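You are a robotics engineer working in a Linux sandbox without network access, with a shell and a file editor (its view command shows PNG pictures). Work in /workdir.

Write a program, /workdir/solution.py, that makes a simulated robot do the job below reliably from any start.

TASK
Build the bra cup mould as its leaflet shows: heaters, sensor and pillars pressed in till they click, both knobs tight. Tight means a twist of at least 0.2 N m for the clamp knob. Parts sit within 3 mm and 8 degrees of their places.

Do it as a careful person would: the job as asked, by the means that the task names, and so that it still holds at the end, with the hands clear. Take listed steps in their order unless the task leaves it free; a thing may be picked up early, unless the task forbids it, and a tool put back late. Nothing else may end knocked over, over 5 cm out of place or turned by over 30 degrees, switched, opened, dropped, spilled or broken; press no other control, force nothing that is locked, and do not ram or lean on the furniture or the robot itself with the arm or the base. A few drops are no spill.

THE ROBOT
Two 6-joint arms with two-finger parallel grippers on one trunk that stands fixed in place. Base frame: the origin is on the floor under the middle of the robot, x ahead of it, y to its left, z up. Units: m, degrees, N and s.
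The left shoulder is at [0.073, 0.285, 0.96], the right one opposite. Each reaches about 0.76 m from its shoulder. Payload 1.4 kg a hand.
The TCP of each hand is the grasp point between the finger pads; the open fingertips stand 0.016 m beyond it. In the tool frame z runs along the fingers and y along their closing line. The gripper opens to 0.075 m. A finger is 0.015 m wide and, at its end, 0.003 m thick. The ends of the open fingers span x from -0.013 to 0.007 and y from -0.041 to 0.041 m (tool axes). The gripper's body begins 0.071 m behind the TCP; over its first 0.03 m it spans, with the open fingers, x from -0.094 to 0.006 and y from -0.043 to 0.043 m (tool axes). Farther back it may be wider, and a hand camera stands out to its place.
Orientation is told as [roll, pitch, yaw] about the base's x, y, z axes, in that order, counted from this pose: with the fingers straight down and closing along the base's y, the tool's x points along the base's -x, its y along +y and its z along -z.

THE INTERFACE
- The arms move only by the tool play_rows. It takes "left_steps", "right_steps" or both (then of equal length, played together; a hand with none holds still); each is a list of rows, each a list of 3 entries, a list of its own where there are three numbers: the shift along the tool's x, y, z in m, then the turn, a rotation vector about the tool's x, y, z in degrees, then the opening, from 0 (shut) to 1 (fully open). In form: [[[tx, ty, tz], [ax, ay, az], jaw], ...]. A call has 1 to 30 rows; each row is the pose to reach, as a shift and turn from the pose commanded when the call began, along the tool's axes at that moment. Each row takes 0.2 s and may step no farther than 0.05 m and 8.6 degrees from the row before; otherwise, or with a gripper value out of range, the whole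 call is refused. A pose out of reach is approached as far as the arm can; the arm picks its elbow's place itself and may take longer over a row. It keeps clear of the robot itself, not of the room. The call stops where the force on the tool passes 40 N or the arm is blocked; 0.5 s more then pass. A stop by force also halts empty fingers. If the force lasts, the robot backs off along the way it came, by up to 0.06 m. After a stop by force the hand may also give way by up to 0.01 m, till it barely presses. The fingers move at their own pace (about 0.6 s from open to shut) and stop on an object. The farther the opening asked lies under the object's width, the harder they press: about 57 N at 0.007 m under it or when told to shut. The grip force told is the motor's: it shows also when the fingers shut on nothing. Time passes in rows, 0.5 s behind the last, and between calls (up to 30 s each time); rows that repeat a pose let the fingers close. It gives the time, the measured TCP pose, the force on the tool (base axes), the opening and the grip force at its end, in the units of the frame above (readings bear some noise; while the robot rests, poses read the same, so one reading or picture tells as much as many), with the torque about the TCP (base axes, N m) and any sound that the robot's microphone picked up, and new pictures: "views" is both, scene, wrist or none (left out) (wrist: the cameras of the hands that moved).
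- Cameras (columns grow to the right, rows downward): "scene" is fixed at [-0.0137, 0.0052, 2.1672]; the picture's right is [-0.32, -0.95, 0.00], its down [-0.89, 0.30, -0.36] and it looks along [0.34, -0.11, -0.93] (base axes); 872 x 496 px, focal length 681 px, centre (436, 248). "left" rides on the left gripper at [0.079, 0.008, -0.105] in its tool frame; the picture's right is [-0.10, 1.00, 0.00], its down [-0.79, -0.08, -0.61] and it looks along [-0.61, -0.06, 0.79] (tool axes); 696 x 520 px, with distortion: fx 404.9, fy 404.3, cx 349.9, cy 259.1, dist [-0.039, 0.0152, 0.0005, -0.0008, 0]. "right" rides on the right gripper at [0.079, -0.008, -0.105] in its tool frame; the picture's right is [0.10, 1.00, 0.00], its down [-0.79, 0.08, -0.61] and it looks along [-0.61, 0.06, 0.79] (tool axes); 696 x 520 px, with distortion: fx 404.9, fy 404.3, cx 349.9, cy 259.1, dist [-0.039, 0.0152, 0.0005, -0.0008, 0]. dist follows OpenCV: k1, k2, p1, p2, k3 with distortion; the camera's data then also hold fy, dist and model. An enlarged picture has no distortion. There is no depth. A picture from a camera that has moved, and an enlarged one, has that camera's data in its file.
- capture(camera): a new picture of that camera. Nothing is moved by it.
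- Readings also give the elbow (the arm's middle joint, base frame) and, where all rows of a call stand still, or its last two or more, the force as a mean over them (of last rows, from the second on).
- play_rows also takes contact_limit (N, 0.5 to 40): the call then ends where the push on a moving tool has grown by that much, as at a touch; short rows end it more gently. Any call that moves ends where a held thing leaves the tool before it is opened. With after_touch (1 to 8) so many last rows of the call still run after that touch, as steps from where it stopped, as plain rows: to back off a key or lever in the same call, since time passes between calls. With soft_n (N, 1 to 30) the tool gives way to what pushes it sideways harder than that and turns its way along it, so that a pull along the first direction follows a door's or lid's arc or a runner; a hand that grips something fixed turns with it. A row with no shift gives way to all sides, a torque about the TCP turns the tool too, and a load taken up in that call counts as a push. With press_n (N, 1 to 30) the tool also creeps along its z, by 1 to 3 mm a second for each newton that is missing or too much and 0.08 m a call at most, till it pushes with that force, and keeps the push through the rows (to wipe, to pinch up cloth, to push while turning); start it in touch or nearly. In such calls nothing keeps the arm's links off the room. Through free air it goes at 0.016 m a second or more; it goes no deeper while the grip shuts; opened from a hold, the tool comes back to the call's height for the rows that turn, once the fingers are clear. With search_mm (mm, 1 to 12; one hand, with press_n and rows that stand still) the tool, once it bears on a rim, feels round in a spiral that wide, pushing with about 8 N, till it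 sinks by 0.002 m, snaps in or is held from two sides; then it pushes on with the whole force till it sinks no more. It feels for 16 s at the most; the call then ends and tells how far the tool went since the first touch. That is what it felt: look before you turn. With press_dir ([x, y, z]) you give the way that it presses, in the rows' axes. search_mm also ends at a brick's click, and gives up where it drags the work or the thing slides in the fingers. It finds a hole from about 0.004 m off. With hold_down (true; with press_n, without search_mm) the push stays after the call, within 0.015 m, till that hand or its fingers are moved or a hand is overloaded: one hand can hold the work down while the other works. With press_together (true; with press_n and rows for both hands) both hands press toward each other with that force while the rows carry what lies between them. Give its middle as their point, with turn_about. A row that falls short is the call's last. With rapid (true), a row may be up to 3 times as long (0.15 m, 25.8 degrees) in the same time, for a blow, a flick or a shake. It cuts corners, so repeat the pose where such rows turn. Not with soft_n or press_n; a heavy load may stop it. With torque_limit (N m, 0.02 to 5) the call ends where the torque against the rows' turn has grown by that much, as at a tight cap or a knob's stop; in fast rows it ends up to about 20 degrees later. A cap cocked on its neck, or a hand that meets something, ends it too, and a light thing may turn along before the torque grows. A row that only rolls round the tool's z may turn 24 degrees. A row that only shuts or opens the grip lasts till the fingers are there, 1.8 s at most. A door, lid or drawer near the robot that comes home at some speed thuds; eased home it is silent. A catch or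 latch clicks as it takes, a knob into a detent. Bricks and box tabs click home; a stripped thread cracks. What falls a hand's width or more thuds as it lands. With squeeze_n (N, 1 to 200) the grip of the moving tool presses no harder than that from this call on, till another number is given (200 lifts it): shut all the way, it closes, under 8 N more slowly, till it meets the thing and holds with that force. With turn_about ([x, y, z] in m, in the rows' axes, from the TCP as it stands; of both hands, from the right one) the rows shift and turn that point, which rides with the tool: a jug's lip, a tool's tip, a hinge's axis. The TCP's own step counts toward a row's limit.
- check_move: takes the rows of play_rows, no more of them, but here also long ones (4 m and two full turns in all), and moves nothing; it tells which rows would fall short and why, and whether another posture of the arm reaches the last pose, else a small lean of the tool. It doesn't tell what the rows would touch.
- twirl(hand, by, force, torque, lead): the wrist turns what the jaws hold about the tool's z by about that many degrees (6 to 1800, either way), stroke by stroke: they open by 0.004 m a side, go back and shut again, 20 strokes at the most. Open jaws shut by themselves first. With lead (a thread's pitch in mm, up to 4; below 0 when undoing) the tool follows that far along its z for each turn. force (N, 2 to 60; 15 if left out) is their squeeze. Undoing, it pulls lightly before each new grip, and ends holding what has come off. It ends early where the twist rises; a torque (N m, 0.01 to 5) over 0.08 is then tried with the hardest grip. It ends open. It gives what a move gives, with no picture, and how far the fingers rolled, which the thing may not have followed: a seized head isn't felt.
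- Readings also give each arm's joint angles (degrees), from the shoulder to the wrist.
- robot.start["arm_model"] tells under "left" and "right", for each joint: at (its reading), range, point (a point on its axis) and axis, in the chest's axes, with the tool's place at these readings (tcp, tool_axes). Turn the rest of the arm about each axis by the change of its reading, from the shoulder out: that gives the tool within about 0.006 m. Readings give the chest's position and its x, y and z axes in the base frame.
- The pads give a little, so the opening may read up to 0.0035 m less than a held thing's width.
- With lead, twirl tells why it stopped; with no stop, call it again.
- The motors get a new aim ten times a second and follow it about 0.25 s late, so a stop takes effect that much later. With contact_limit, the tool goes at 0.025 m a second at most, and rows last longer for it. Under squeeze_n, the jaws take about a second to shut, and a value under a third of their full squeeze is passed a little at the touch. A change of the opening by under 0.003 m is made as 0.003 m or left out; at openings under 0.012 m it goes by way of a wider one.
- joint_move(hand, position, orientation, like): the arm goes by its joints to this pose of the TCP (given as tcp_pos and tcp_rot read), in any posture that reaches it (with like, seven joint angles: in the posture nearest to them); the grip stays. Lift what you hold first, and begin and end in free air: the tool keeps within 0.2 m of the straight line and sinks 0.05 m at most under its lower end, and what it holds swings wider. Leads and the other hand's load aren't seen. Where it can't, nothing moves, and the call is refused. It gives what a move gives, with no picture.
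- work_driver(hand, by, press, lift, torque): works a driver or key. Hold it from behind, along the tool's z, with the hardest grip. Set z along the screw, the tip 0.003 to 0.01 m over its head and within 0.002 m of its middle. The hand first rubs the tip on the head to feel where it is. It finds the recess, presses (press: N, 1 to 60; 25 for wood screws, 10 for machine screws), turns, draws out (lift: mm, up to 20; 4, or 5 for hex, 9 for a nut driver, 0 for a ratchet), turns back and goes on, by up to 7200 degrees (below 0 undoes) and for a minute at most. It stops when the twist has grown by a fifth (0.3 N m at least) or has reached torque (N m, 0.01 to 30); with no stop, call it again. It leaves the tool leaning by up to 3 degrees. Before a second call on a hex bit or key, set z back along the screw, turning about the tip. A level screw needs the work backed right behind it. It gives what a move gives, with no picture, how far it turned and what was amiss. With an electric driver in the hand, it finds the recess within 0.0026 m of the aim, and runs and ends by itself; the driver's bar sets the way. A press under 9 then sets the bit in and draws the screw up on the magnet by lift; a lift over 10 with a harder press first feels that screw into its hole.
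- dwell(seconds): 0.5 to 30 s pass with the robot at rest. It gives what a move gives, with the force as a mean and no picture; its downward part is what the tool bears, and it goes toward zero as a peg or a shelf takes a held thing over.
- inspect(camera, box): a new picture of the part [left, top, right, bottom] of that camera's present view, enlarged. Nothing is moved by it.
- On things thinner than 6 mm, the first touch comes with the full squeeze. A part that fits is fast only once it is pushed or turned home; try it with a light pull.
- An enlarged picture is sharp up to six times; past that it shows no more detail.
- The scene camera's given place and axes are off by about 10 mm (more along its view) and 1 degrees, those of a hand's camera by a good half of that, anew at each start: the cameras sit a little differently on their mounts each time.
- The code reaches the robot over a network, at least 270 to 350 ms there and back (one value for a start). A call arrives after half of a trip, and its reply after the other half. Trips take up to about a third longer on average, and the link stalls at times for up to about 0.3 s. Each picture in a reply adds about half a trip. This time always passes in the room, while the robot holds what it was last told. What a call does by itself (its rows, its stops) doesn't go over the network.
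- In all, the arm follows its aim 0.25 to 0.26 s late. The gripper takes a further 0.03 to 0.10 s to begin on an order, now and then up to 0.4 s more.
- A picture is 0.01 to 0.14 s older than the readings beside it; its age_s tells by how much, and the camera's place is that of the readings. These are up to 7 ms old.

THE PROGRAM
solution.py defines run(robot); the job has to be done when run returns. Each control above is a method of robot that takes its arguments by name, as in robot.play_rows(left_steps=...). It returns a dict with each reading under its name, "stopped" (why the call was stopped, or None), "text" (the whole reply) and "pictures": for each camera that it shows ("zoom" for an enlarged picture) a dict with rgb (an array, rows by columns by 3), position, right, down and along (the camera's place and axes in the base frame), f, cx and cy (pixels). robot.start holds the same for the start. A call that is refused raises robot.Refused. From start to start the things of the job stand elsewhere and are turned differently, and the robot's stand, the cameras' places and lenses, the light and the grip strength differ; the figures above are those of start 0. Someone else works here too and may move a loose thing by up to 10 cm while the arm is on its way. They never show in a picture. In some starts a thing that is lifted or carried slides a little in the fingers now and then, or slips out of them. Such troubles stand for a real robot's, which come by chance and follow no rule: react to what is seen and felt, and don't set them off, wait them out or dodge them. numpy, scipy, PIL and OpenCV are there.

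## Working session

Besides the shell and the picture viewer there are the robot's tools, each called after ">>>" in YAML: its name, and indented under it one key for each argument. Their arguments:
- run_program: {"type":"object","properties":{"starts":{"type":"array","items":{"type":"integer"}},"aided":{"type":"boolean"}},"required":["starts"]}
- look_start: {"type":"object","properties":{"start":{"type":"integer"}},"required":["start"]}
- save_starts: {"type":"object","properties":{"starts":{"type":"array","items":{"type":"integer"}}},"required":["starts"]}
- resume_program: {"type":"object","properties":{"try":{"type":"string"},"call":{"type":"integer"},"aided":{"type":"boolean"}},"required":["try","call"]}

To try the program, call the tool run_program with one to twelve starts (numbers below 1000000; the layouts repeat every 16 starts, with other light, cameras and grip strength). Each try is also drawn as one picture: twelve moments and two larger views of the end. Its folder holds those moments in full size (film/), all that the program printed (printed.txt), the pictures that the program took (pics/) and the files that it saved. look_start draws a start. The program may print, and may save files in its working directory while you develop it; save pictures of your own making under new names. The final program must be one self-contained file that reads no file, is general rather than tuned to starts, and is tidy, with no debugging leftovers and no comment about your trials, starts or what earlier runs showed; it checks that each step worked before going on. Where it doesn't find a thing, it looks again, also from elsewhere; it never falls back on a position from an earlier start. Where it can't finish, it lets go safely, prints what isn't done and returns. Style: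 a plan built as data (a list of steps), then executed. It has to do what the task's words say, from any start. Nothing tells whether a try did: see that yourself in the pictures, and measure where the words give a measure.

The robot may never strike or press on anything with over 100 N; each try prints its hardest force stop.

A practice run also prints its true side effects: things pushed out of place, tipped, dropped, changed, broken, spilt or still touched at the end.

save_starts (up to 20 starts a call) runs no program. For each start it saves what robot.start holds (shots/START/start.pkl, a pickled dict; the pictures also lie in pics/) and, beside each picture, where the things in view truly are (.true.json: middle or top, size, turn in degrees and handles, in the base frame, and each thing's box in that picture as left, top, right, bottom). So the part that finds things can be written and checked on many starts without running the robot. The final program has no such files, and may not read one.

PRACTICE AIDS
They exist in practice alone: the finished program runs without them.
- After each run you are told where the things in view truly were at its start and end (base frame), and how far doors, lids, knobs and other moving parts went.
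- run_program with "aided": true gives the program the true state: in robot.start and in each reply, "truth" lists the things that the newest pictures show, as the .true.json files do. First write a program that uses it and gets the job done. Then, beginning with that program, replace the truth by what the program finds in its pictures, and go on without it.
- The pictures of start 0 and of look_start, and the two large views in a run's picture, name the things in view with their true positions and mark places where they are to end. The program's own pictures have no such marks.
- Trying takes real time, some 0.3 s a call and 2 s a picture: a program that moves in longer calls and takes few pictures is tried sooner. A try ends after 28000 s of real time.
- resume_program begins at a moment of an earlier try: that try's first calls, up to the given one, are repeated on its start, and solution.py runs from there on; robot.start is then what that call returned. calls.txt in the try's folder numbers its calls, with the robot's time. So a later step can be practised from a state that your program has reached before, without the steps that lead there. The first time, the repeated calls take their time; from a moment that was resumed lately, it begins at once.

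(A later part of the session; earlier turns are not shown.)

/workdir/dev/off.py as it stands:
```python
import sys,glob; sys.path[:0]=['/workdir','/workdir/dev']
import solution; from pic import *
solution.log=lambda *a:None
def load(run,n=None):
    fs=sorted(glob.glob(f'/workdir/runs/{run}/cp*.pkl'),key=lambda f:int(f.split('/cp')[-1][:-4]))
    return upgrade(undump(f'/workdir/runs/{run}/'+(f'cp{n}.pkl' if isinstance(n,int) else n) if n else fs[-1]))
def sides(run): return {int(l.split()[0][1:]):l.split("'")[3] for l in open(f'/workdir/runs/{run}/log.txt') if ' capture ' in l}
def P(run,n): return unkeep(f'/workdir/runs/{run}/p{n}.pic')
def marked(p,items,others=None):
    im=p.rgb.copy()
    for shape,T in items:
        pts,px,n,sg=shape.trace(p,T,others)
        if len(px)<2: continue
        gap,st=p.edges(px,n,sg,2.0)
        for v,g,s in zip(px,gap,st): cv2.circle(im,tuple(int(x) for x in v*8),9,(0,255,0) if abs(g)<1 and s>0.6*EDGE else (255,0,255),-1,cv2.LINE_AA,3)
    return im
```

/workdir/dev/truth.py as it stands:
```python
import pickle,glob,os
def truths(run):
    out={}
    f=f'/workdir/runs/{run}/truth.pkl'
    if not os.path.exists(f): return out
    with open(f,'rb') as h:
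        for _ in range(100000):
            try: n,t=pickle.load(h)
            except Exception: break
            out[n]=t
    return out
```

```bash
cd /workdir; cat dev/src/40_models.py
```

```text
# ------------------------------------------------------------------ the parts


def rectangle(x, y, z):
    corners = [(x, y, z), (-x, y, z), (-x, -y, z), (x, -y, z)]
    return list(zip(corners, corners[1:] + corners[:1]))


def slab(x, y, z, holes=(), dark=1):
    """A block from its half sizes and its range in z, with (x, y, radius) holes; all in mm."""
    x, y, z = x * MM, y * MM, np.multiply(z, MM)
    return Shape(box((-x, x), (-y, y), z), [(a * MM, b * MM, z[1], r * MM, dark, 0) for a, b, r in holes],
                 lines=rectangle(x, y, z[1]))


def turned(profile, rings):
    """A round body from its (radius, z) profile and the (radius, z, bevel) rings that show, in mm."""
    shape = Shape(Solids(), [np.multiply((0, 0, z, r, 0, bevel), MM) for r, z, bevel in rings])
    for (r0, z0), (r1, z1) in itertools.pairwise(np.multiply(profile, MM)):
        if z1 > z0 + 2.5 * MM:
            shape.cones.append((0, 0, z0, r0, z1, r1))
        if z1 > z0:
            steps = np.linspace((r0, z0), (r1, z1), int(abs(r1 - r0) / (4 * MM)) + 2)
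            for low, high in itertools.pairwise(steps):
                shape.solids += cylinder(min(low[0], high[0]), (low[1], high[1]))
    return shape


def headed(pin, head):
    """A pin with a head, from their radii in mm."""
    return turned([(pin - 0.7, 0), (pin, 1), (pin, 17), (head, 17), (head, 35.5), (head - 1.4, 37)],
                  [(pin, 0, -0.9), (pin, 17, 0), (head, 17, 0), (head, 37, 1.4)])


@dataclass
class Grasp:
    """The tool's pose on a part, the width held, the opening beforehand and a cost.

    A grasp that is not firm serves only to move a part over the table.
    """
    pose: np.ndarray
    width: float
    opening: float
    cost: float = 0.0
    firm: bool = True


def pinch(at, lean, bite, width, cost=0.0, play=16):
    """Fingers that lean about their closing line and reach past a point by bite; in mm and degrees."""
    T = at @ tool_axes(0, lean * DEG) @ shift(-1.0 * MM, 0, (bite - 16) * MM)
    return Grasp(T, width * MM, min((width + play) * MM, FULL_OPENING), cost)


def low_bite(depth, tilt):
    """The bite that takes the fingertips' lowest corner a depth below the point, at a tilt."""
    return (depth - 6 * abs(np.sin(tilt * DEG))) / np.cos(tilt * DEG)


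def rod_grasps(radius, height, bite, lying_height):
    """Grasps of a round part: from above while it stands, and by the fingertips while it lies."""
    grasps = []
    for play, cost in ((16, 0.0), (9, 0.4)):
        grasps += [pinch(shift(z=height * MM), lean, bite, 2 * radius, cost, play) for lean in (-30, -15, 0, 15, 30, 40, 50, 58)]
        grasps += [pinch(shift(z=lying_height * MM), lean, low_bite(radius - 1.2, abs(lean) - 90), 2 * radius, cost + 0.3, play)
                   for lean in (-115, -90, -65, -45, -37, 56, 70, 90, 115, 143)]
    return grasps


def rest_pose(height, tilt, spot):
    """A part tilted by some degrees, with the point spot of its axis at a height; in mm."""
    return shift(z=height * MM) @ rot("y", tilt * DEG) @ shift(z=-spot * MM)


@dataclass(eq=False)
class Kind:
    """A kind of thing: how it looks, how it may lie about and how it may be held.

    tint names its colour and size is how wide that shows. rests tell its poses on a level surface, and
    symmetry by how many degrees it may be turned about its axis. patch is a part of it by whose colour
    it is told from other things: that colour, and a radius and two heights in mm. lean is by how many
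    degrees it may lean and still go into a seat.
    """
    name: str
    count: int
    shape: Shape
    tint: str
    size: float
    rests: list
    grasps: list = field(default_factory=list)
    squeeze: float = 200
    mass: float = 0.0
    symmetry: int = 15
    patch: tuple = ()
    lean: int = 8

    @property
    def round(self):
        return self.symmetry < 180

    @property
    def small(self):
        return self.size < 0.03

    @property
    def middle(self):
        return self.rests[0][2] * MM

    @property
    def radius(self):
        return self.shape.solids.halves[:, 0].max()

    @property
    def length(self):
        return np.max(self.shape.solids.poses[:, 2, 3] + self.shape.solids.halves[:, 2])

    @property
    def spread(self):
        """How widely and in what steps its outline is sought round a first guess, in mm."""
        return (32, 4) if not self.tint else (4.5, 2.25) if self.small else (20, 5) if self.round else (72, 8)

    def looks(self, pictures, point):
        """The pictures and the shape by which it is sought at a point: from near, a spring's coil would mislead."""
        if self is SPRING and min(picture.pixel_size(point) for picture in pictures) < 0.65 * MM:
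            return [picture.blue_things for picture in pictures], SPRING_SHADOW
        return pictures, self.shape

    @property
    def spins(self):
        return rot("z", np.arange(0, 360, self.symmetry) * DEG)


PLATE_TOP = TABLE + 21 * MM
FRAME_TOP = PLATE_TOP + 52 * MM
PILLAR_HOLES = [(62, 122), (62, -122), (-62, 122), (-62, -122)]
HEATER_HOLES = [(66, 64), (66, -64), (-66, 64), (-66, -64)]
DIE_HOLES = [(0, -64), (0, 64)]
SENSOR_HOLES = [(-30, 0)]
STUDS = [(62, 0), (-62, 0)]
PLATE_HOLES = [(*at, radius) for holes, radius in ((PILLAR_HOLES, 6), (HEATER_HOLES, 5.1), (DIE_HOLES, 15.2), (SENSOR_HOLES, 3.1))
               for at in holes]
STUD = turned([(4, 0), (4, 65), (3, 66)], [(4, 66, 1)])
PLATE = Kind("plate", 1, slab(80, 138, (-21, 0), PLATE_HOLES).plus(STUD, (62 * MM, 0, 0)).plus(STUD, (-62 * MM, 0, 0)), "", 0.16,
             [(21, 0, 0)], symmetry=360)
HEATER = Kind("heater", 4, headed(5, 8), "white", 14 * MM,
              [(8, 90, 27), (10, 180, 27)], rod_grasps(8, 29, 6, 27), patch=("brass", 3, 3, 15))
SENSOR = Kind("sensor", 1, headed(3, 6.5), "yellow", 12 * MM,
              [(6.5, 90, 27), (10, 180, 27)], rod_grasps(6.5, 29, 6, 27), patch=("yellow", 4, 19, 35))
PILLAR = Kind("pillar", 4, turned([(4, 0), (6, 2), (6, 83), (4, 85)], [(6, 0, -2), (6, 83, 0), (4, 85, 0)]), "", 12 * MM,
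              [(6, 90, 42.5)], rod_grasps(6, 66, 13, 58), mass=0.07, lean=4)
SPRING = Kind("spring", 4, turned([(10, 0), (10, 46)], [(10, 0, 0), (10, 46, 0), (6.6, 46, 0)]), "blue", 18 * MM,
              [(23, 0, 23), (10, 90, 23)], rod_grasps(10, 35, 9, 30), squeeze=25, patch=("blue", 8, 3, 44), lean=12)
SPRING_SHADOW = replace(turned([(9.8, 2), (9.8, 43)], [(9.8, 2, 0), (9.8, 43, 0)]), shadow=True)
KNOB = Kind("knob", 2, turned([(9, 0), (9, 4), (14, 4), (14, 14)], [(14, 4, 0), (14, 14, 0), (4.3, 14, 0)]), "black", 22 * MM,
            [(10, 0, 10)], [pinch(shift(z=11 * MM), lean, low_bite(9, lean), 28, cost, play)
                           for play, cost in ((16, 0.0), (9, 0.4)) for lean in (-20, -10, 0, 10, 20, 30, 36, 40, 42, 44, 47, 53)],
            patch=("dark", 9, 6, 12), lean=4)
DIE = Kind("die", 2, turned([(14.7, 0), (14.7, 11), (26, 14.5), (41, 27.5), (49.5, 41), (52, 56)], [(52, 56, 0), (46.8, 56, 0)]), "steel", 0.07,
           [(30, 0, 28), (40, 0, 28), (31, 22, 28), (30, 43, 28)],
           [pinch(shift(0, side * 48 * MM, 48 * MM) @ rot("x", -side * 10 * DEG), lean, 10, 7, max(0, -1 - lean / 10), 20)
            for side in (-1, 1) for lean in range(-40, 51, 10)], mass=0.2, lean=20)
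FRAME_HOLES = [(*at, radius) for holes, radius in ((PILLAR_HOLES, 6.5), (STUDS, 4.9), (DIE_HOLES, 48.4)) for at in holes]
FRAME = Kind("frame", 1, slab(80, 138, (0, 6), FRAME_HOLES, 0).plus(slab(23, 7.5, (6, 28)), (0, 0, 0)), "red", 0.16,
             [(6, 0, 6), (18, 0, 6)],
             [pinch(shift(z=19 * MM) @ rot("z", turn * DEG), lean, low_bite(10, lean), width, cost)
              for turn, width, cost in ((0, 15, 0.0), (90, 46, 0.3)) for lean in range(-30, 51, 10)], mass=0.4, symmetry=180, lean=4)
RACK_PILLARS = [(35, y) for y in (100, 50, 0, -50)]
RACK_HOLES = {HEATER: [(-35, y) for y in (100, 50, 0, -50)], SENSOR: [(0, -100)], PILLAR: RACK_PILLARS}
RACK = Kind("rack", 1, slab(60, 125, (-22, 0), [(*at, 6.15) for at in RACK_HOLES[HEATER]] + [(0, -100, 4.1)]), "wood", 0.12,
            [(22, 0, 0)], symmetry=360)
DIE_RACK = Kind("die rack", 1, slab(41, 120, (-22, 0), [(0, -70, 16.5), (0, 70, 16.5)]), "wood", 0.07,
                [(22, 0, 0)], symmetry=360)
# Seats in a host: their places, the height of the part's lowest tip there and how deep it goes, in mm.
SEATS = {(PLATE, HEATER): (HEATER_HOLES, -17, 17), (PLATE, SENSOR): (SENSOR_HOLES, -17, 17),
         (PLATE, PILLAR): (PILLAR_HOLES, -16, 16), (PLATE, DIE): (DIE_HOLES, -10, 10),
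         (PLATE, SPRING): (PILLAR_HOLES, 0, 69), (PLATE, FRAME): ([(0, 0)], 46, 23), (PLATE, KNOB): (STUDS, 59.5, 7),
         (RACK, HEATER): (RACK_HOLES[HEATER], -17, 17), (RACK, SENSOR): (RACK_HOLES[SENSOR], -17, 17),
         (RACK, PILLAR): (RACK_PILLARS, -17.5, 17.5), (DIE_RACK, DIE): ([(0, -70), (0, 70)], -10, 10)}
SNAPS = (HEATER, SENSOR, PILLAR)
PARTS = (HEATER, SENSOR, PILLAR, DIE, SPRING, FRAME, KNOB)

# The leaflet stands on the middle of its foot. Its edges and ruled lines run between (y, z) ends, in mm.
LEAFLET_SETBACK, TABLE_DEPTH = 0.385, 0.595
LEAFLET_LEAN = rot("y", 29.5 * DEG)
LEAFLET_LINES = ([[(y, low), (y, 260)] for y, low in ((-210, 0), (-101, 96), (0, 8), (101, 96), (210, 0))]
                 + [[(-210, z), (210, z)] for z in (0, 96, 185)] + [[(-41, 12), (-41, 80)], [(-41, 80), (-158, 80)]])
LEAFLET = Shape(box((0, 0.15), (-0.21, 0.21), (0, 0.3)).at(LEAFLET_LEAN),
                lines=[apply(LEAFLET_LEAN, np.c_[[0, 0], ends] * MM) for ends in LEAFLET_LINES])
# What the arms keep off round the table, seen from the plate: other work, a shelf and a column.
NEIGHBOURS = (box((-0.4, 0.5), (-1.3, -0.69), (-0.1, 0.19)) + box((0.37, 0.9), (-1.3, 1.0), (-0.1, 0.2))
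              + box((-0.035, 0.6), (0.535, 1.0), (-0.7, 1.2)))
WIDE_LEAFLET = box((0, 0.15), (-0.28, 0.28), (0, 0.3)).at(shift(0.11, 0, -0.021) @ LEAFLET_LEAN)
TRUNK = box((-0.3, 0.1), (-0.1, 0.1), (0.0, 1.6)) + cylinder(0.08, (0.9, 1.04), 0.06, 0.3) + cylinder(0.08, (0.9, 1.04), 0.06, -0.3)
```

```bash
cd /workdir; for s in 19 22 23 24 25 26 30 31 32 34 37 61; do grep "^TROUBLE" runs/049_start$s/log.txt | sed "s/^/$s /" | cut -c1-210; done | grep -v "lost the knob"; echo; for s in 19 22 23 24 25 26 31 34 37 61; do echo "== $s"; grep -v "^   #" runs/049_start$s/log.txt | sed -n '/STEP fit knob 1/,$p' | awk '/^stroke/{printf "%s ", $9} /^knob/{printf "[gap %s] ", $5} /^STEP|^TROUBLE/{printf "\n"}' | awk '{n=NF; s=""; for(i=(n>14?n-14:1);i<=n;i++) s=s" "$i; if(n) print n, s}'; done
```

```text
19 TROUBLE 128 fetch the parts that lie out of the way : the fingers missed the heater @ fetch_strays>move_aside>move>carry>seize
19 TROUBLE 353 fit sensor 1 of 1 : the sensor is not where it was @ fit_part>move>carry>approach
19 TROUBLE 683 fit knob 1 of 2 : the knob does not find its seat @ fit_part>move>carry>put>insert
22 TROUBLE 506 fit die 2 of 2 : the left arm was stopped: stopped in row 5 (left hand): the held thing left the tool; the commanded pose is now the measured one @ fit_part>move>carry>put>bring>travel>steer>foll
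22 TROUBLE 580 fit spring 2 of 4 : the spring does not stay still in the hand @ fit_part>move>carry>put>bring
22 TROUBLE 697 fit knob 1 of 2 : the knob is not where it was @ fit_part>move>carry>approach
22 TROUBLE 850 fit knob 2 of 2 : the knob does not find its seat @ fit_part>move>carry>put>insert
22 TROUBLE 1001 fit knob 2 of 2 : the knob is not home @ fit_part
24 TROUBLE 321 fit heater 4 of 4 : the heater is not where it was @ fit_part>move>carry>approach
24 TROUBLE 820 fit knob 2 of 2 : the left arm was stopped: out of reach @ fit_part>tighten>follow>send
26 TROUBLE 264 fit heater 4 of 4 : the heater is not where it was @ fit_part>move>carry>approach
30 TROUBLE 219 fit heater 1 of 4 : the heater is not home @ fit_part
30 TROUBLE 316 fit heater 3 of 4 : the heater is not where it was @ fit_part>move>carry>approach
30 TROUBLE 793 fit frame 1 of 1 : the plate is not where it was @ fit_part>move>carry>put>bring>take_aim
30 TROUBLE 829 fit frame 1 of 1 : the plate is not where it was @ fit_part>move>carry>put>insert>bring>take_aim
31 TROUBLE 119 fetch the parts that lie out of the way : the hand does not get to the sensor @ fetch_strays>move_aside>move>carry>seize
31 TROUBLE 309 fit sensor 1 of 1 : the sensor is not where it was @ fit_part>move>carry>approach
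32 TROUBLE 261 fit heater 3 of 4 : the heater is not where it was @ fit_part>move>carry>approach
32 TROUBLE 443 fit pillar 4 of 4 : the pillar is not where it was @ fit_part>move>carry>approach
32 TROUBLE 753 fit pillar 4 of 4 : no pillar is in sight @ fit_part>candidates
32 TROUBLE 866 fit pillar 4 of 4 : no pillar is in sight @ fit_part>candidates
32 TROUBLE 1008 fit pillar 4 of 4 : no pillar is in sight @ fit_part>candidates
32 TROUBLE 1136 fit pillar 4 of 4 : no grasp takes a pillar to its place @ fit_part>move>make_room
32 TROUBLE 1181 fit pillar 4 of 4 : no grasp takes a pillar to its place @ fit_part>move>make_room
32 TROUBLE 1480 fit pillar 4 of 4 : no pillar is in sight @ fit_part>candidates
34 TROUBLE 596 fit knob 1 of 2 : the right arm does not reach @ fit_part>tighten>reach
34 TROUBLE 620 fit knob 1 of 2 : the right arm does not reach @ fit_part>tighten>reach
37 TROUBLE 551 fit frame 1 of 1 : the left arm finds no free way @ fit_part>move>carry>put>bring>travel>steer
37 TROUBLE 568 fit frame 1 of 1 : the left arm finds no free way @ fit_part>move>carry>put>bring>travel>steer

== 19
26  0.05 0.02 0.04 0.09 0.05 0.02 0.05 [gap 1.7] 0.09 0.02 0.29 0.36 0.54 0.01
8  [gap 1.2] 0.75 0.3 0.5 0.54 [gap 0.8]
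32  0.01 [gap 1.6] 0.03 0.04 -0.01 0.06 0.14 0.44 0.61 [gap 0.6] 0.77 [gap 1.3]
== 22
35  0.06 0.07 0.03 0.04 0.01 0.05 0.31 [gap 0.4] 0.39 0.32 0.61 0.48 [gap 0.6]
50  0.2 [gap -1.8] 0.13 0.76 0.24 0.21 0.2 0.19 0.27 [gap -2.0] 0.25 0.28 0.26
8  [gap -0.0] 0.21 0.56 0.56 0.54 [gap -2.1]
== 23
29  0.04 0.05 0.0 0.02 [gap 1.6] 0.05 0.04 -0.02 0.06 0.37 0.56 0.53 [gap 0.9]
35  0.03 0.01 0.06 0.01 0.01 0.03 0.21 [gap 0.3] 0.17 0.55 0.52 0.55 [gap 0.4]
== 24
33  [gap 1.6] 0.02 0.03 0.05 0.05 0.28 0.4 0.47 [gap 0.5] 0.27 0.52 [gap 0.4]
30  0.02 0.08 0.07 [gap 2.7] 0.09 0.0 0.04 0.0 0.05 0.04 0.34 [gap 1.3] 0.52
7  [gap 1.3] 0.54 0.59 0.69 [gap 0.6]
== 25
41  -0.03 [gap 0.9] 0.01 0.02 0.04 0.03 0.17 0.36 0.42 [gap 0.3] 0.43 [gap 0.4]
35  0.03 0.0 0.04 0.04 0.01 0.04 0.18 [gap 0.4] 0.39 0.24 0.44 0.68 [gap 0.3]
== 26
33  [gap 3.0] 0.03 0.07 0.03 0.01 0.25 0.33 0.46 [gap 1.1] 0.64 0.77 [gap 0.9]
32  0.01 [gap 1.8] 0.04 0.06 0.05 0.02 0.16 0.73 0.68 [gap 1.2] 0.48 [gap 1.8]
== 31
28  0.09 0.04 0.06 0.06 0.01 [gap 2.1] 0.05 0.01 0.18 0.36 0.4 0.41 [gap 1.4]
35  0.08 0.0 0.04 0.05 0.05 0.12 0.2 [gap 0.3] 0.26 0.46 0.6 0.46 [gap -0.0]
== 34
11  [gap 8.6] 0.09 0.04 0.06 0.06 0.04 0.09 0.02 [gap 6.2]
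11  [gap 6.3] 0.06 0.03 0.07 0.06 0.08 0.04 0.02 [gap 3.7]
24  [gap 1.6] 0.05 0.08 0.05 0.08 -0.01 0.23 0.34 [gap 0.6] 0.58 0.87 [gap 0.6]
35  0.05 0.08 0.06 0.05 0.03 0.03 0.11 [gap -0.1] 0.31 0.45 0.65 0.88 [gap 0.2]
== 37
34  1.4] 0.05 0.0 0.06 0.01 0.06 0.01 0.31 [gap 0.0] 0.52 0.62 0.65 [gap 0.1]
35  0.03 0.0 0.02 0.01 -0.02 0.09 0.21 [gap 0.3] 0.16 0.6 0.69 0.85 [gap 0.4]
== 61
35  0.13 0.05 0.03 0.05 0.05 -0.01 0.08 [gap -0.2] 0.0 0.34 0.43 0.54 [gap 0.3]
34  1.4] 0.0 0.04 0.09 0.04 0.06 0.08 0.2 [gap 0.2] 0.35 0.54 0.8 [gap -1.6]
```

```bash
cd /workdir; cat dev/src/50_motion.py dev/src/45_finding.py
```

```text
# ------------------------------------------------------------------ moving clear of things

# A finger in slices along the tool's z: from, to, back edge, front edge and thickness, in mm.
FINGER_SLICES = np.array([(16, 11, -4, 7, 3.5), (11, 4, -8, 7, 5), (4, -6, -13, 8, 8), (-6, -18, -20, 9, 11),
                          (-18, -30, -29, 10, 15), (-30, -42, -42, 12, 19), (-42, -51, -64, 13, 22),
                          (-51, -66, -93, 15, 26)])


def hand_solids(opening):
    """Fingers and gripper body in the tool frame."""
    solids = box((-0.094, 0.018), (-0.05, 0.05), (-0.1, -0.066))
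    for high, low, back, front, thick in FINGER_SLICES * MM:
        for sense in (-1, 1):
            solids += box((back, front), sorted([sense * opening / 2, sense * (opening / 2 + thick)]), (low, high))
    return solids


def camera_solids(arm):
    return box((-0.01, 0.01), (-0.01, 0.01), (-0.024, 0)).at(arm.given_mount)


def arm_solids(arm, q, hand):
    """Boxes round an arm's links and its camera, with those of its hand."""
    shoulder, elbow, pitch, yaw, tcp = (arm.base @ T for T in link_frames(q))
    thick = (-0.036, 0.036)
    return (box(thick, thick, (0, UPPER_ARM + 0.03)).at(shoulder) + box((-0.06, 0.036), thick, (-0.03, FOREARM + 0.03)).at(elbow)
            + box(thick, thick, (-0.03, WRIST + 0.03)).at(pitch) + box((-0.03, 0.03), (-0.03, 0.03), (-0.03, 0.07)).at(yaw)
            + (hand + camera_solids(arm) + box((-0.02, 0.08), (-0.012, 0.012), (-0.13, -0.112))).at(tcp))


def berth(arm, q):
    """The room round an arm that the other one keeps out of."""
    solids = arm_solids(arm, q, box((-0.094, 0.018), (-0.055, 0.055), (-0.1, 0.01)))
    return Solids(solids.poses, solids.halves + 0.05, solids.rounds)


def skin(solids, spacing=9 * MM):
    """Points that cover the surface of some solids."""
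    points = []
    for T, half, is_round in zip(solids.poses, solids.halves, solids.rounds):
        local = np.stack(grid(*[np.linspace(-1, 1, int(2 * h / spacing) + 2) for h in half]), 1)
        local = local[np.abs(local).max(1) > 0.999]
        if is_round:
            local[:, :2] = unit(local[:, :2]) * np.abs(local[:, :2]).max(1, keepdims=True)
        points.append(apply(T, local * half))
    return np.concatenate(points)


@lru_cache(maxsize=64)
def hand_balls(arm, opening):
    """Balls (x, y, z, radius) in the tool frame that cover the hand and its camera with a margin."""
    points = np.unique(np.round(skin(hand_solids(opening), 14 * MM) / (2 * MM)), axis=0, return_index=True)[1]
    points = skin(hand_solids(opening), 14 * MM)[points]
    camera = camera_solids(arm)
    rod = np.linspace(camera.poses[0, :3, 3], [-0.02, 0, -0.122], 9)[1:]
    motor = np.linspace([-HAND_OFFSET, 0, -0.11], [-HAND_OFFSET, 0, -HAND_LENGTH], 4)
    return np.vstack([np.c_[group, np.broadcast_to(radius, len(group))] for group, radius in (
        (points, np.clip(-0.03 * points[:, 2], 0, 3 * MM)), (skin(camera, 0.02), 2.5 * MM), (rod, 0.012), (motor, 0.036))])


def laden_balls(arm, opening):
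    """The hand's balls with those of the thing that it holds."""
    if not arm.held:
        return hand_balls(arm, opening)
    load = skin(arm.held.kind.shape.solids.at(inverse(arm.grasp.pose)), max(9 * MM, arm.held.kind.size / 6))
    return np.r_[hand_balls(arm, opening), np.c_[load, np.zeros(len(load))]]


def lowest(arm, q, balls):
    """The height of the lowest of the tool's balls, for each q."""
    tcp = arm.base @ forward(q)
    return np.min(tcp[..., 2, :3] @ balls[:, :3].T - balls[:, 3], -1) + tcp[..., 2, 3]


def clearance(arm, q, solids, balls):
    """The least gap between the arm with these balls on its tool and the solids, for each q."""
    _, elbow, pitch, yaw, tcp = (arm.base @ T for T in link_frames(q))
    links = np.stack([yaw[:, :3, 3]] + [pitch[:, :3, 3] * (1 - k) + elbow[:, :3, 3] * k for k in (0, 0.2, 0.4, 0.6)], 1)
    points = np.concatenate([apply(tcp, balls[:, :3]), links], 1)
    radii = np.r_[balls[:, 3], np.full(links.shape[1], 0.04)]
    gaps = np.empty(points.shape[:2])
    for group, far in ((radii < 0.01, 0.035), (radii >= 0.01, 0.07)):
        gaps[:, group] = solids.distance(points[:, group], far) - radii[group]
    return gaps.min(1)


def joint_path(corners, stride=0.03):
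    """Joint angles through some corners, in even steps that ease off at both ends."""
    weights = np.array([0.55, 0.55, 0.4, 0.3, 0.3, 0.25])
    lengths = np.r_[0, np.cumsum(np.linalg.norm(np.diff(corners, axis=0) * weights, axis=1) + 1e-9)]
    count = int(lengths[-1] / stride) + 2
    even = np.arange(1, count + 1) / count
    along = lengths[-1] * (even - np.sin(2 * np.pi * even) / (2 * np.pi) * min(1.0, 6 / count))
    return np.stack([np.interp(along, lengths, column) for column in np.transpose(corners)], 1)


def route(arm, start, goal, solids, balls, chance):
    """A joint path that keeps clear, by lifting at the shoulder, folding the arm or swerving on the way."""
    def detours(q):
        lifted = [q - [0, angle * DEG, 0, 0, 0, 0] for angle in (0, 5, 11, 20)]
        return lifted + [q + share * (arm.rest - q) * [0, 1, 1, 1, 1, 0] for share in (0.5, 1.0)]

    ends, ups, downs = np.array([start, goal]), detours(start), detours(goal)
    pairs = sorted(itertools.product(range(6), repeat=2), key=sum)
    ways = [[ups[a], downs[b]] for a, b in pairs] + [[ups[a], arm.rest, downs[b]] for a, b in pairs[:10]]
    ways += [[ups[a], (ups[k] + downs[k]) / 2 + chance.normal(size=6) * (8 + 3 * k) * DEG, downs[b] + chance.normal(size=6) * 2 * b * DEG]
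             for a, b, k in chance.integers([6, 6, 5], size=(400, 3)) // np.repeat([[2, 2, 1], [1, 1, 1]], 200, 0)]
    end_gaps, end_heights = clearance(arm, ends, solids, balls) - 2 * MM, lowest(arm, ends, balls) - 3 * MM
    best, best_merit = None, -np.inf
    for count, way in enumerate(ways):
        handicap = count * 0.1 * MM
        if best_merit >= -handicap or count > 100 and best is not None:
            break
        corners = np.array([start, *way, goal])
        path = joint_path(corners, 0.014)
        away = np.linalg.norm(forward(path)[:, None, :3, 3] - forward(ends)[:, :3, 3], axis=2)
        spare = (lowest(arm, path, balls) - np.minimum((end_heights + 0.5 * np.maximum(away - 0.02, 0)).min(1), TABLE + 0.07)).min()
        if spare > max(best_merit + handicap, -0.01) and arm.room(corners).min() >= min(0.0, arm.room(ends).min()):
            gaps = clearance(arm, path, solids, balls)
            least, ample = ((gaps - np.minimum((end_gaps + slope * away).min(1), 0.02)).min() for slope in (0.2, 0.45))
            if least > -0.01 and min(spare, ample, 0.0) - handicap > best_merit:
                best, best_merit = joint_path(corners), min(spare, ample, 0.0) - handicap
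    return best


def viewpoints(arm, targets, distances, slants, solids, chance):
    """Joint angles, drawn by chance, from which the camera sees a target a little above the fingertips."""
    count = 6000
    heading, spin = chance.uniform(-np.pi, np.pi, (2, count))
    cameras = (shift(*chance.choice(targets, count).T) @ tool_axes(heading, chance.uniform(*slants, count) * DEG, spin)
               @ shift(z=-chance.uniform(*distances, count)) @ rot("x", -14 * DEG))
    q = arm.solve(cameras @ inverse(arm.mount))
    q = q[arm.room(q) > 6 * DEG][:150]
    balls = hand_balls(arm, FULL_OPENING)
    return q[(clearance(arm, q, solids, balls) > 0.025) & (lowest(arm, q, balls) > TABLE + 0.05)]


def watching_posture(arm, point):
    """A folded posture in which the camera sees a point well above the fingers."""
    def misfit(q):
        x, y, z = apply(inverse(arm.base @ forward(q) @ arm.mount), point[None])[0]
        return np.r_[np.arctan2([x, y], z) / (2 * DEG) + [0, 8], (q - FOLDED) / ([10, 5, 5, 4, 15, 30] * np.array(DEG))]

    return least_squares(misfit, FOLDED, bounds=arm.limits + arm.errors[6:12] + [[4 * DEG], [-4 * DEG]]).x
# ------------------------------------------------------------------ finding things

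PLAIN = 1.35  # the merit of a fit above which it hardly ever is a mistake


def overhead(picture, height, step):
    """Pixels of a grid on a level plane round the picture's middle, and which of them show."""
    middle = picture.on_level(picture.centre * [1, 0.7], height)
    middle = picture.eye + (middle - picture.eye) * min(1.0, 0.5 / np.linalg.norm(middle - picture.eye))
    radius = np.clip(1.1 * np.linalg.norm(middle - picture.eye), 0.15, 0.32)
    x, y = np.meshgrid(*[np.arange(v - radius, v + radius, step) for v in middle[:2]])
    points = np.stack([x, y, np.full(x.shape, height)], -1)
    pixels = picture.project(points)
    steep = picture.eye[2] - height > 0.3 * np.linalg.norm(points - picture.eye, axis=2)
    return points, pixels, picture.sees(pixels) & steep & (picture.sample(picture.clear, pixels) > 0)


def tint_amount(tone, tint):
    """How much of a tint each tone has, counted from the table's: 1 is just enough."""
    red, green, blue = np.moveaxis(tone, -1, 0)
    return np.clip({"blue": (blue - red) / 0.35,
                    "yellow": (green - blue - np.abs(red - green)) / 0.35,
                    "brass": (red - blue) / 0.06,
                    "red": (red - green - np.abs(green - blue)) / 0.2,
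                    "steel": np.minimum(blue - red, 0.1) / 0.06,
                    "wood": np.minimum(red - green, green - blue) / 0.07,
                    "dark": -np.maximum(red, blue) / 0.25}[tint], 0, 2.5)


def tint_map(tone, shown, tint):
    """How much each pixel has of a tint; white and black are told from what lies round them."""
    if tint not in ("white", "black"):
        return tint_amount(tone, tint)
    light = tone.mean(2)
    coarse = np.where(shown, light, np.median(light[shown]))[::3, ::3]
    around = cv2.medianBlur(np.clip(128 + 60 * coarse, 0, 255).astype(np.uint8), 15)
    contrast = light - (cv2.resize(around, light.shape[::-1]) - 128.0) / 60
    colourless = np.abs(tone[..., 0] - tone[..., 2]) < 0.25
    return colourless * np.clip(contrast / (0.1 if tint == "white" else -0.4), -1, 2.5)


def colour_share(pictures, kind, T, others):
    """The least share of a part's patch that has its colour, in those pictures that show enough of it."""
    tint, radius, low, high = kind.patch
    angles, heights = grid(np.arange(0, 360, 45) * DEG, np.linspace(low, high, 7))
    points = apply(T, np.c_[radius * np.cos(angles), radius * np.sin(angles), heights] * MM)
    head = cylinder(kind.radius, ((high + 2) * MM, kind.length)).at(T) if kind is HEATER else Solids()
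    shares = []
    for picture in pictures:
        pixels = picture.project(points)
        pixels = pixels[picture.sees(pixels) & ~(others + head + picture.screen).hide(points, picture.eye, -0.9 * MM)]
        if len(pixels) > 0.25 * len(points):
            shares.append(np.mean(tint_amount(picture.sample(picture.tone, pixels[None]) - picture.table_tone, tint) > 1))
    return min(shares, default=np.nan)


def fit_thing(pictures, kind, start, twists, reach, others):
    """Fit a thing's outline; a fit that lies on the wrong colour has no support."""
    fit = fit_outline(*kind.looks(pictures, start[:3, 3]), start, twists, reach, others)
    if kind.patch:
        fit.colour = colour_share(pictures, kind, fit.pose, others)
        fit.support *= not fit.colour < 0.4
    return fit


def seeds(picture, kind, level):
    """Points at which a thing of this kind may show: by its colour, or else all over."""
    step = max(kind.size / 12, 1.2 * MM)
    points, pixels, shown = overhead(picture, level + kind.rests[0][0] * MM, step)
    if not shown.any():
        return np.zeros((0, 3))
    if not kind.tint:
        every = int(0.06 / step)
        return points[::every, ::every][cv2.dilate(shown.astype(np.uint8), disc(every // 3))[::every, ::every] > 0]
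    amount = shown * tint_map(picture.sample(picture.tone, pixels) - picture.table_tone, shown, kind.tint)
    amount = cv2.GaussianBlur(amount.astype(np.float32), (0, 0), 0.3 * kind.size / step)
    if kind is DIE:
        return points[::7, ::7][amount[::7, ::7] > 0.6]
    peaks = (amount > 0.7) & (amount >= cv2.dilate(amount, disc(int(0.9 * kind.size / step))))
    return points[peaks][np.argsort(-amount[peaks])]


def slack_of(kind, scale=1.0):
    """How far a thing's pose may be off from where it was thought to lie."""
    if kind is DIE:
        return freedom([4 * scale] * 3, [6 * scale] * 3)
    if kind.round:
        return freedom([3 * scale, 3 * scale, 1.0], [0.5, 0.5, 6 * scale])
    return freedom([4 * scale, 4 * scale, 3 if kind is FRAME else 1.5], [2 if kind is FRAME else 0.3] * 2 + [2 * scale])


def nearest_rest(kind, T):
    return min(kind.rests, key=lambda rest: abs(np.cos(rest[1] * DEG) - T[2, 2]))


def rested(kind, T):
    """The pose nearest to T in which a small part lies or stands flat on the table or on the mould."""
    height, tilt, spot = nearest_rest(kind, T)
    x, y, z = (T @ shift(z=spot * MM))[:3, 3]
    level = min((TABLE, PLATE_TOP, FRAME_TOP), key=lambda level: abs(z - height * MM - level))
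    return shift(x, y, level) @ rot("z", np.arctan2(T[1, 2], T[0, 2])) @ rest_pose(height, tilt, spot)


def refit(pictures, kind, start, others, scale=1.0, tries=4):
    """The best of a few fits of a thing that lies near a pose."""
    twists, chance = slack_of(kind, scale), np.random.default_rng(0)
    best = fit_thing(pictures, kind, start, twists, 5 * MM * scale, others)
    for _ in range(tries - 1):
        nudged = moved(best.pose, twists @ chance.normal(size=6) * [1, 1, kind is DIE, kind is DIE, kind is DIE, 1])
        best = max(best, fit_thing(pictures, kind, nudged, twists, 3 * MM, others), key=lambda fit: fit.support)
    return best


def borne_out(pictures, kind, fit, others):
    """The merit of a fit, less as far as other pictures do not bear it out."""
    fits = [fit] + [fit_thing([picture], kind, fit.pose, 0.7 * slack_of(kind), 3 * MM, others)
                    for picture in pictures if len(kind.shape.trace(picture, fit.pose, others)[0]) > 15]
    return fit.merit * np.average([f.support for f in fits], weights=[f.count for f in fits]) / fit.support


def sightings(picture, kind, level, points, others):
    """Fits of things of a kind that rest on a level near some points, the best first."""
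    spread, step = kind.spread
    offsets = np.stack(grid(*[np.arange(-spread, spread + 1e-6, step) * MM] * 2, [0.0]), 1)
    guesses = []
    for pixel in picture.project(points):
        poses = []
        for height, tilt, spot in kind.rests:
            headings = np.arange(0, 360, 4 if not kind.round else 15 if tilt % 180 else 360) * DEG
            place = picture.on_level(pixel, level + height * MM)
            poses += list(shift(*place[:2], level) @ rot("z", headings) @ rest_pose(height, tilt, spot))
        guesses += search_outline(*kind.looks([picture], place), poses, offsets, 0.7 * step * MM, 3)
    guesses.sort(key=lambda guess: -guess[0])
    fits = [fit_thing([picture], kind, T, slack_of(kind), 1.2 * step * MM, others)
            for score, T in guesses[:3 * kind.count + 6] if score > 0.15]
    return sorted(fits, key=lambda fit: -fit.merit)


@dataclass(eq=False)
class Thing:
    """A thing on the bench, with the merit of its sighting; it is sure once seen plainly, and lost when no longer there.

    It may sit in a host; it is placed in its seat of the mould, and then done.
    """
    kind: Kind
    pose: np.ndarray
    merit: float = 0.0
    host: "Thing" = None
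    sure: bool = False
    placed: bool = False
    done: bool = False
    lost: bool = False

    @property
    def solids(self):
        return self.kind.shape.solids.at(self.pose)

    @property
    def middle(self):
        return (self.pose @ shift(z=self.kind.middle))[:3, 3]


@dataclass(eq=False)
class Place:
    """Where a thing may be put, on the table or so deep into a host, and what that costs."""
    local: np.ndarray
    depth: float = 0.0
    host: Thing = None
    cost: float = 0.0

    @property
    def pose(self):
        return self.host.pose @ self.local if self.host else self.local

    def spun(self, spin):
        return replace(self, local=self.local @ spin)

    def tool(self, grasp, height=0.0):
        return raised(self.pose @ grasp.pose, height)
```

```bash
cd /workdir; ls runs/049_start22 | grep -v "\.pic$\|\.pkl$"; cat tmp/tt.py; python3 tmp/tt.py 049_start22 knob 900 1030 | tail -22; grep -v "^   #" runs/049_start22/log.txt | sed -n '/STEP fit knob 2/,$p' | cut -c1-120 | grep -v "^host\|^watch\|^plan" | head -120
```

```text
calls.txt
film
film.png
log.txt
pics
printed.txt
solution.py
import sys; sys.path[:0]=['/workdir/dev']
from truth import *
T=truths(sys.argv[1]); last=None
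for k in sorted(T):
    f=[(t['centre'],t['yaw'],t['tilt']) for t in T[k] if sys.argv[2] in t['name']]
    if int(sys.argv[3])<=k<=int(sys.argv[4]) and f and f!=last: print('  truth',k,*f); last=f
STEP fit knob 2 of 2 798 cpu 180 wall 5037 MB 247 293
recheck knob 0.93 0.93 111 1.0 [ 0.8  2.9 -4.8  0.1  0.   2.2]
recheck knob 0.6 0.92 118 1.0 [ 0.1  0.4 -6.   0.1  0.1  2.4]
seize knob right miss [ 1.3  0.7  0.9 -0.   0.1 -0. ] tilt 0
held knob 0.83 146 [ 0.3 -0.1  4.1  0.1  0.9 -0. ] aside 1 endon 0
peck 0 [-1.  -0.2 -1.8] drift [0. 0. 0.]
peck 1 [-0.9  1.6  0.2] drift [-0.3 -0.1  0. ]
peck 2 [ 1.1 -0.6  0.2] drift [-0.6  0.3  0. ]
peck 3 [ 1.7  1.  -0. ] drift [-0.3  0.2  0. ]
held knob 0.78 161 [ 0.4 -0.1  3.9  0.   0.4  0. ] aside 1 endon 0
peck 4 [ 1.2 -0.2 -1.2] drift [-0.1  0.4  0. ]
peck 5 [-0.6  0.3 -0.1] drift [0.  0.3 0. ]
peck 6 [-0.  -2.3  0.3] drift [0.  0.3 0. ]
peck 7 [ 2.  -0.3 -0.3] drift [0.  0.1 0. ]
peck 8 [-1.5  0.2 -0.3] drift [ 0.2 -0.1  0. ]
held knob 0.78 159 [ 0.2 -0.1  4.   0.1 -0.4  0. ] aside 1 endon 0
peck 9 [ 2.3  0.6 -1.7] drift [ 0.2 -0.1  0. ]
peck 10 [0.3 2.8 0.1] drift [0.4 0.2 0. ]
peck 11 [-0.2 -1.2 -0.6] drift [0.5 0.4 0. ]
peck 12 [ 1.7  1.5 -0.2] drift [0.6 0.4 0. ]
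peck 13 [-2.5  0.3 -0.8] drift [0.6 0.6 0. ]
peck 14 [ 0.5 -1.8 -0.6] drift [0.5 0.5 0. ]
held knob 0.81 156 [ 0.5 -0.1  3.4  0.1 -1.4 -0. ] aside 1 endon 0
peck 15 [ 1.2  1.1 -1.1] drift [0.4 0.5 0. ]
peck 16 [-1.  -1.1 -0.5] drift [0.5 0.4 0. ]
peck 17 [ 3.1 -1.2 -0.2] drift [0.7 0.4 0. ]
peck 18 [-2.2  3.1  0.1] drift [0.8 0.2 0. ]
peck 19 [-1.7 -1.6 -0.5] drift [0.7 0.4 0. ]
TROUBLE 850 fit knob 2 of 2 : the knob does not find its seat @ fit_part>move>carry>put>insert
held knob 0.89 95 [ 0.1 -0.2  3.5  0.2 -2.   0. ] aside 0 endon 0
suit 0.0 6
held knob 0.84 94 [-0.3 -0.3  3.7  0.2 -2.7  0. ] aside 0 endon 0
put knob height 0.1 heard 
locate plate 0.71 554 [-0.2 -0.2 -0.2 -0.2  0.4  0.1]
recheck knob 0.96 0.95 117 1.0 [ -4.9  -3.8  -5.    0.1  -0.  -90. ]
recheck knob 0.87 0.95 119 1.0 [-0.2  0.  -4.4 -0.2  0.1 -0. ]
seize knob right miss [ 1.1  0.4  0.3 -0.1  0.1  0.2] tilt 0
held knob 0.82 159 [-1.7 -0.2  3.6  0.2  0.8 -0. ] aside 1 endon 0
peck 0 [-0.8 -0.1 -2.3] drift [0. 0. 0.]
peck 0 [-0.5 -0.4 -2.2] drift [0. 0. 0.]
peck 1 [ 0.9  0.4 -0.1] drift [-0.2 -0.1  0. ]
peck 2 [-0.5  0.4 -0.3] drift [ 0.1 -0.   0. ]
peck 3 [ 1.1 -0.  -0.4] drift [-0.  0.  0.]
held knob 0.75 162 [-1.5 -0.1  3.2 -0.  -0.3 -0. ] aside 1 endon 0
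peck 4 [ 1.4 -0.1 -1.3] drift [0.1 0.  0. ]
peck 5 [-2.   2.5 -1.2] drift [0.3 0.  0. ]
peck 6 [ 2.1 -0.9  0.5] drift [0.  0.3 0. ]
peck 7 [-0.3  2.3  0.2] drift [0.4 0.3 0. ]
peck 8 [ 0.3 -0.2 -0.1] drift [0.2 0.6 0. ]
held knob 0.73 152 [-1.6 -0.1  3.1 -0.   0.3  0. ] aside 1 endon 0
peck 9 [ 0.5 -1.3 -1.5] drift [0.4 0.6 0. ]
peck 10 [-0.4  1.6 -0.1] drift [0.3 0.5 0. ]
peck 11 [ 0.2 -2.1  0.1] drift [0.3 0.5 0. ]
peck 12 [ 1.  -0.7 -0.2] drift [0.5 0.4 0. ]
peck 13 [-3.2  3.  -7.2] drift [0.4 0.2 0. ]
peck 13 [-3.2  3.  -7. ] drift [0.4 0.2 0. ]
lowered -1.7
put knob height -1.7 heard 
sits knob 0.88 120 [-1.4  1.3 -1.8] 1.1
knob 0.66 2 7.5 7.5
stroke 0 left 0 19 19 True 0.025 0.04  [-1.  -0.3 -3.5  0.3  0.  -0. ]
stroke 1 left 0 19 19 True 0.0248 0.08  [ 0.6  1.2 -4.3  0.6  0.   0.1]
stroke 2 left 0 19 19 True 0.0248 0.07  [-1.9 -0.5 -3.9  0.6  0.1 -0. ]
stroke 3 left 0 19 19 True 0.0248 0.03  [-1.5 -1.7 -4.8  0.1  0.1  0. ]
stroke 4 left 0 19 19 True 0.0249 0.06  [-1.7 -0.9 -3.1  0.2 -0.1 -0. ]
stroke 5 left 0 19 19 True 0.0249 0.08  [-0.7  0.2 -4.2  0.3 -0.   0.1]
stroke 6 left 0 19 19 True 0.0249 0.08  [-1.5 -1.3 -3.3  0.  -0.  -0.2]
knob 0.6 2 4.0 4.2
stroke 7 left 0 19 19 True 0.025 0.07  [-0.3  1.4 -6.7  1.2 -0.4  0.1]
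stroke 8 left 0 19 19 True 0.025 0.05  [-0.6  1.2 -5.1  1.2 -0.4  0.2]
stroke 9 left 0 19 19 True 0.0249 0.08  [-1.   0.6 -5.   0.9 -0.3 -0.1]
stroke 10 left 0 19 19 True 0.025 0.07  [ 0.4  2.2 -4.3  1.1 -0.4  0.1]
stroke 11 left 0 19 19 True 0.025 0.05  [ 0.6  3.  -3.9  0.7 -0.3  0.1]
stroke 12 left 6 13 13 True 0.0257 0.05  [ 0.4  0.  -1.5  0.2 -0.4 -0. ]
stroke 13 left 6 13 13 True 0.0248 0.03  [ 0.4 -0.3  0.2  0.1 -0.2  0. ]
knob 0.57 2 1.4 -0.8
stroke 14 left 6 13 13 True 0.0259 0.05  [-0.1 -1.2 -1.5  0.1 -0.1  0.4]
stroke 15 left 6 13 13 True 0.0249 0.05  [-1.7  1.3 -1.6  0.6  0.1  0.1]
stroke 16 left 6 13 13 True 0.0257 0.02  [-0.4 -2.6  0.6 -0.  -0.4 -0.1]
stroke 17 left 6 13 13 True 0.0248 0.04  [ 0.5 -3.  -1.4 -0.3 -0.5  0.3]
stroke 18 left 6 13 13 True 0.0251 0.07  [-0.1 -2.9 -0.7 -0.5 -0.1  0. ]
stroke 19 left 6 13 13 True 0.0255 0.14  [-0.6  0.  -1.7  0.4 -0.1  0.5]
stroke 20 left 6 13 13 True 0.0246 0.31  [ 0.7 -2.6 -1.1 -0.6 -0.3  2.3]
knob 0.68 2 0.0 -1.7
stroke 21 left 8 11 11 True 0.0248 0.37  [-0.6  0.6 -1.7  0.1  0.1  2.7]
stroke 22 left 8 11 11 True 0.0246 0.36  [-0.5  0.2  1.6 -0.  -0.   2.8]
stroke 23 left 8 11 11 True 0.0251 0.05  [-0.2 -0.1 -1.5  0.   0.2  1. ]
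stroke 24 left 6 12 13 True 0.0253 0.7  [-0.6 -0.1 -1.8 -0.1  0.2 -2.8]
stroke 25 left 8 11 11 True 0.0251 0.18  [-0.8  0.6  1.5  0.3  0.1  1.3]
stroke 26 left 8 11 11 True 0.0251 0.23  [-0.8 -0.  -1.4  0.1  0.1  1.5]
stroke 27 left 8 11 11 True 0.0251 0.2  [-1.1 -0.4 -1.4  0.2 -0.1  1.2]
knob 0.76 2 0.0 -1.8
stroke 28 left 8 11 11 True 0.0251 0.13  [ 0.   0.6 -1.5  0.1  0.   1.2]
stroke 29 left 6 12 13 True 0.0251 0.76  [ 0.5 -0.6 -1.3 -0.2  0.  -2.6]
stroke 30 left 8 11 11 True 0.0253 0.24  [ 0.5 -0.6 -1.  -0.1 -0.   1.7]
stroke 31 left 8 11 11 True 0.0252 0.21  [ 0.2  0.3 -0.9  0.1 -0.   1.4]
stroke 32 left 8 11 11 True 0.0253 0.2  [ 0.4  0.  -1.3  0.  -0.   1.4]
stroke 33 left 8 11 11 True 0.0253 0.19  [ 1.1 -1.  -1.2 -0.2 -0.1  1.4]
stroke 34 left 8 11 11 True 0.0253 0.27  [ 0.9 -0.6 -2.  -0.1 -0.2  1.8]
knob 0.78 2 -0.0 -2.0
stroke 35 left 8 11 11 True 0.0254 0.25  [-0.2 -1.4 -0.4 -0.2 -0.1  1.9]
stroke 36 left 8 11 11 True 0.0254 0.28  [ 0.9 -1.7 -1.2 -0.3 -0.2  2.1]
stroke 37 left 8 11 11 True 0.0254 0.26  [ 0.4 -2.1 -1.2 -0.3 -0.2  1.6]
TROUBLE 1001 fit knob 2 of 2 : the knob is not home @ fit_part
sits knob 0.96 114 [ 0.7 -1.5 -2.8] 1.0
knob 0.59 2 0.0 -0.0
stroke 0 right 6 13 13 True 0.0249 0.21  [ 1.5 -0.7 -0.8 -0.1  0.1  1.4]
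stroke 1 right 8 10 11 True 0.0257 0.56  [ 1.2  0.8 -2.1  0.  -0.3 -3.7]
stroke 2 right 8 10 11 True 0.0257 0.56  [-2.4 -0.5 -1.9 -0.7  0.2 -3.3]
stroke 3 right 8 10 11 True 0.0257 0.54  [-1.7  0.  -1.3 -0.6  0.  -3.1]
knob 0.57 2 0.0 -2.1
CHECKPOINT 1023
STEP take the hands clear 1023 cpu 219 wall 7992 MB 257 341
CHECKPOINT 1024
END 1024 8001
```

```bash
cd /workdir; cat dev/v.py; ls runs/049_start22/*.pic | sed 's/.*\/p//; s/.pic//' | sort -n | awk '$1>685' | tr '\n' ' '; ls runs/049_start22/film runs/049_start22/pics | tail -20; grep -v "^   #" runs/049_start22/log.txt | sed -n '/STEP fit knob 1/,/STEP fit knob 2/p' | cut -c1-120 | grep -v "^host\|^watch\|^stroke" | head -40
```

```text
import sys; sys.path[:0]=['/workdir/dev']
from off import *
run=sys.argv[1]
sheet([(n,P(run,int(n)).rgb) for n in sys.argv[3:]],3,scale=float(sys.argv[2]))
692 695 697 701 703 705 707 714 715 724 725 733 735 736 752 753 768 769 784 785 794 795 800 802 808 809 818 819 829 830 841 842 851 853 861 863 865 871 872 882 883 893 894 906 910 911 927 928 943 944 959 960 975 976 991 992 1004 1008 1009 1019 1020 935_zoom.json
935_zoom.png
945_right.json
945_right.png
946_zoom.json
946_zoom.png
956_right.json
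956_right.png
957_zoom.json
957_zoom.png
970_right.json
970_right.png
974_left.json
974_left.png
975_zoom.json
975_zoom.png
991_left.json
991_left.png
992_zoom.json
992_zoom.png
STEP fit knob 1 of 2 692 cpu 162 wall 3527 MB 232 293
plan knob 3.0 2 0r4:0.1 1r4:0.4
plan knob 2.9 2 0r4:0.1 1r4:0.4
recheck knob 0.93 0.94 102 1.0 [-1.   1.6 -3.  -0.3  0.   2.2]
recheck knob 0.0 0.0 122 0.0 [ 0.1 -0.8 -1.7 -0.1  0.  -0. ]
TROUBLE 697 fit knob 1 of 2 : the knob is not where it was @ fit_part>move>carry>approach
recheck knob 0.96 0.94 90 1.0 [ 1.1 -0.1 -2.9  0.1 -0.4  2.1]
sift knob 1.12 True [273. -30. 750.]
plan knob 3.1 2 0r4:0.1 1r4:0.4
plan knob 3.1 2 0r4:0.1 1r4:0.4
recheck knob 0.92 0.92 102 1.0 [-1.5  3.7 -4.5 -0.1 -0.1  2.4]
recheck knob 0.71 0.92 122 1.0 [ 1.2 -0.8 -3.3 -1.1 -0.4  2.3]
seize knob right miss [ 1.5  0.8  0.3 -0.4  0.2  0.2] tilt 20
held knob 0.71 145 [ 0.1 -0.1  3.  -0.2  0.5  0.1] aside 1 endon 0
peck 0 [0.5 1.4 0.2] drift [0. 0. 0.]
peck 1 [-0.8  1.   0.1] drift [0.2 0.5 0. ]
peck 2 [-0.7 -0.6 -0.2] drift [-0.   0.7  0. ]
peck 3 [-0.4 -0.1  0. ] drift [-0.2  0.6  0. ]
held knob 0.73 150 [-0.2 -0.2  3.3 -0.1  0.2  0. ] aside 1 endon 0
peck 4 [ 1.8  2.  -6.8] drift [-0.3  0.6  0. ]
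peck 4 [ 1.8  3.2 -5.7] drift [-0.3  0.6  0. ]
lowered 0.5
put knob height 0.5 heard 
sits knob 0.97 121 [ 1.2  2.3 -1.5] 1.5
knob 0.72 2 7.5 8.0
knob 0.71 2 4.5 4.5
knob 0.75 2 1.7 1.7
knob 0.64 2 0.4 0.4
knob 0.74 2 0.1 0.6
CHECKPOINT 798
STEP fit knob 2 of 2 798 cpu 180 wall 5037 MB 247 293
```

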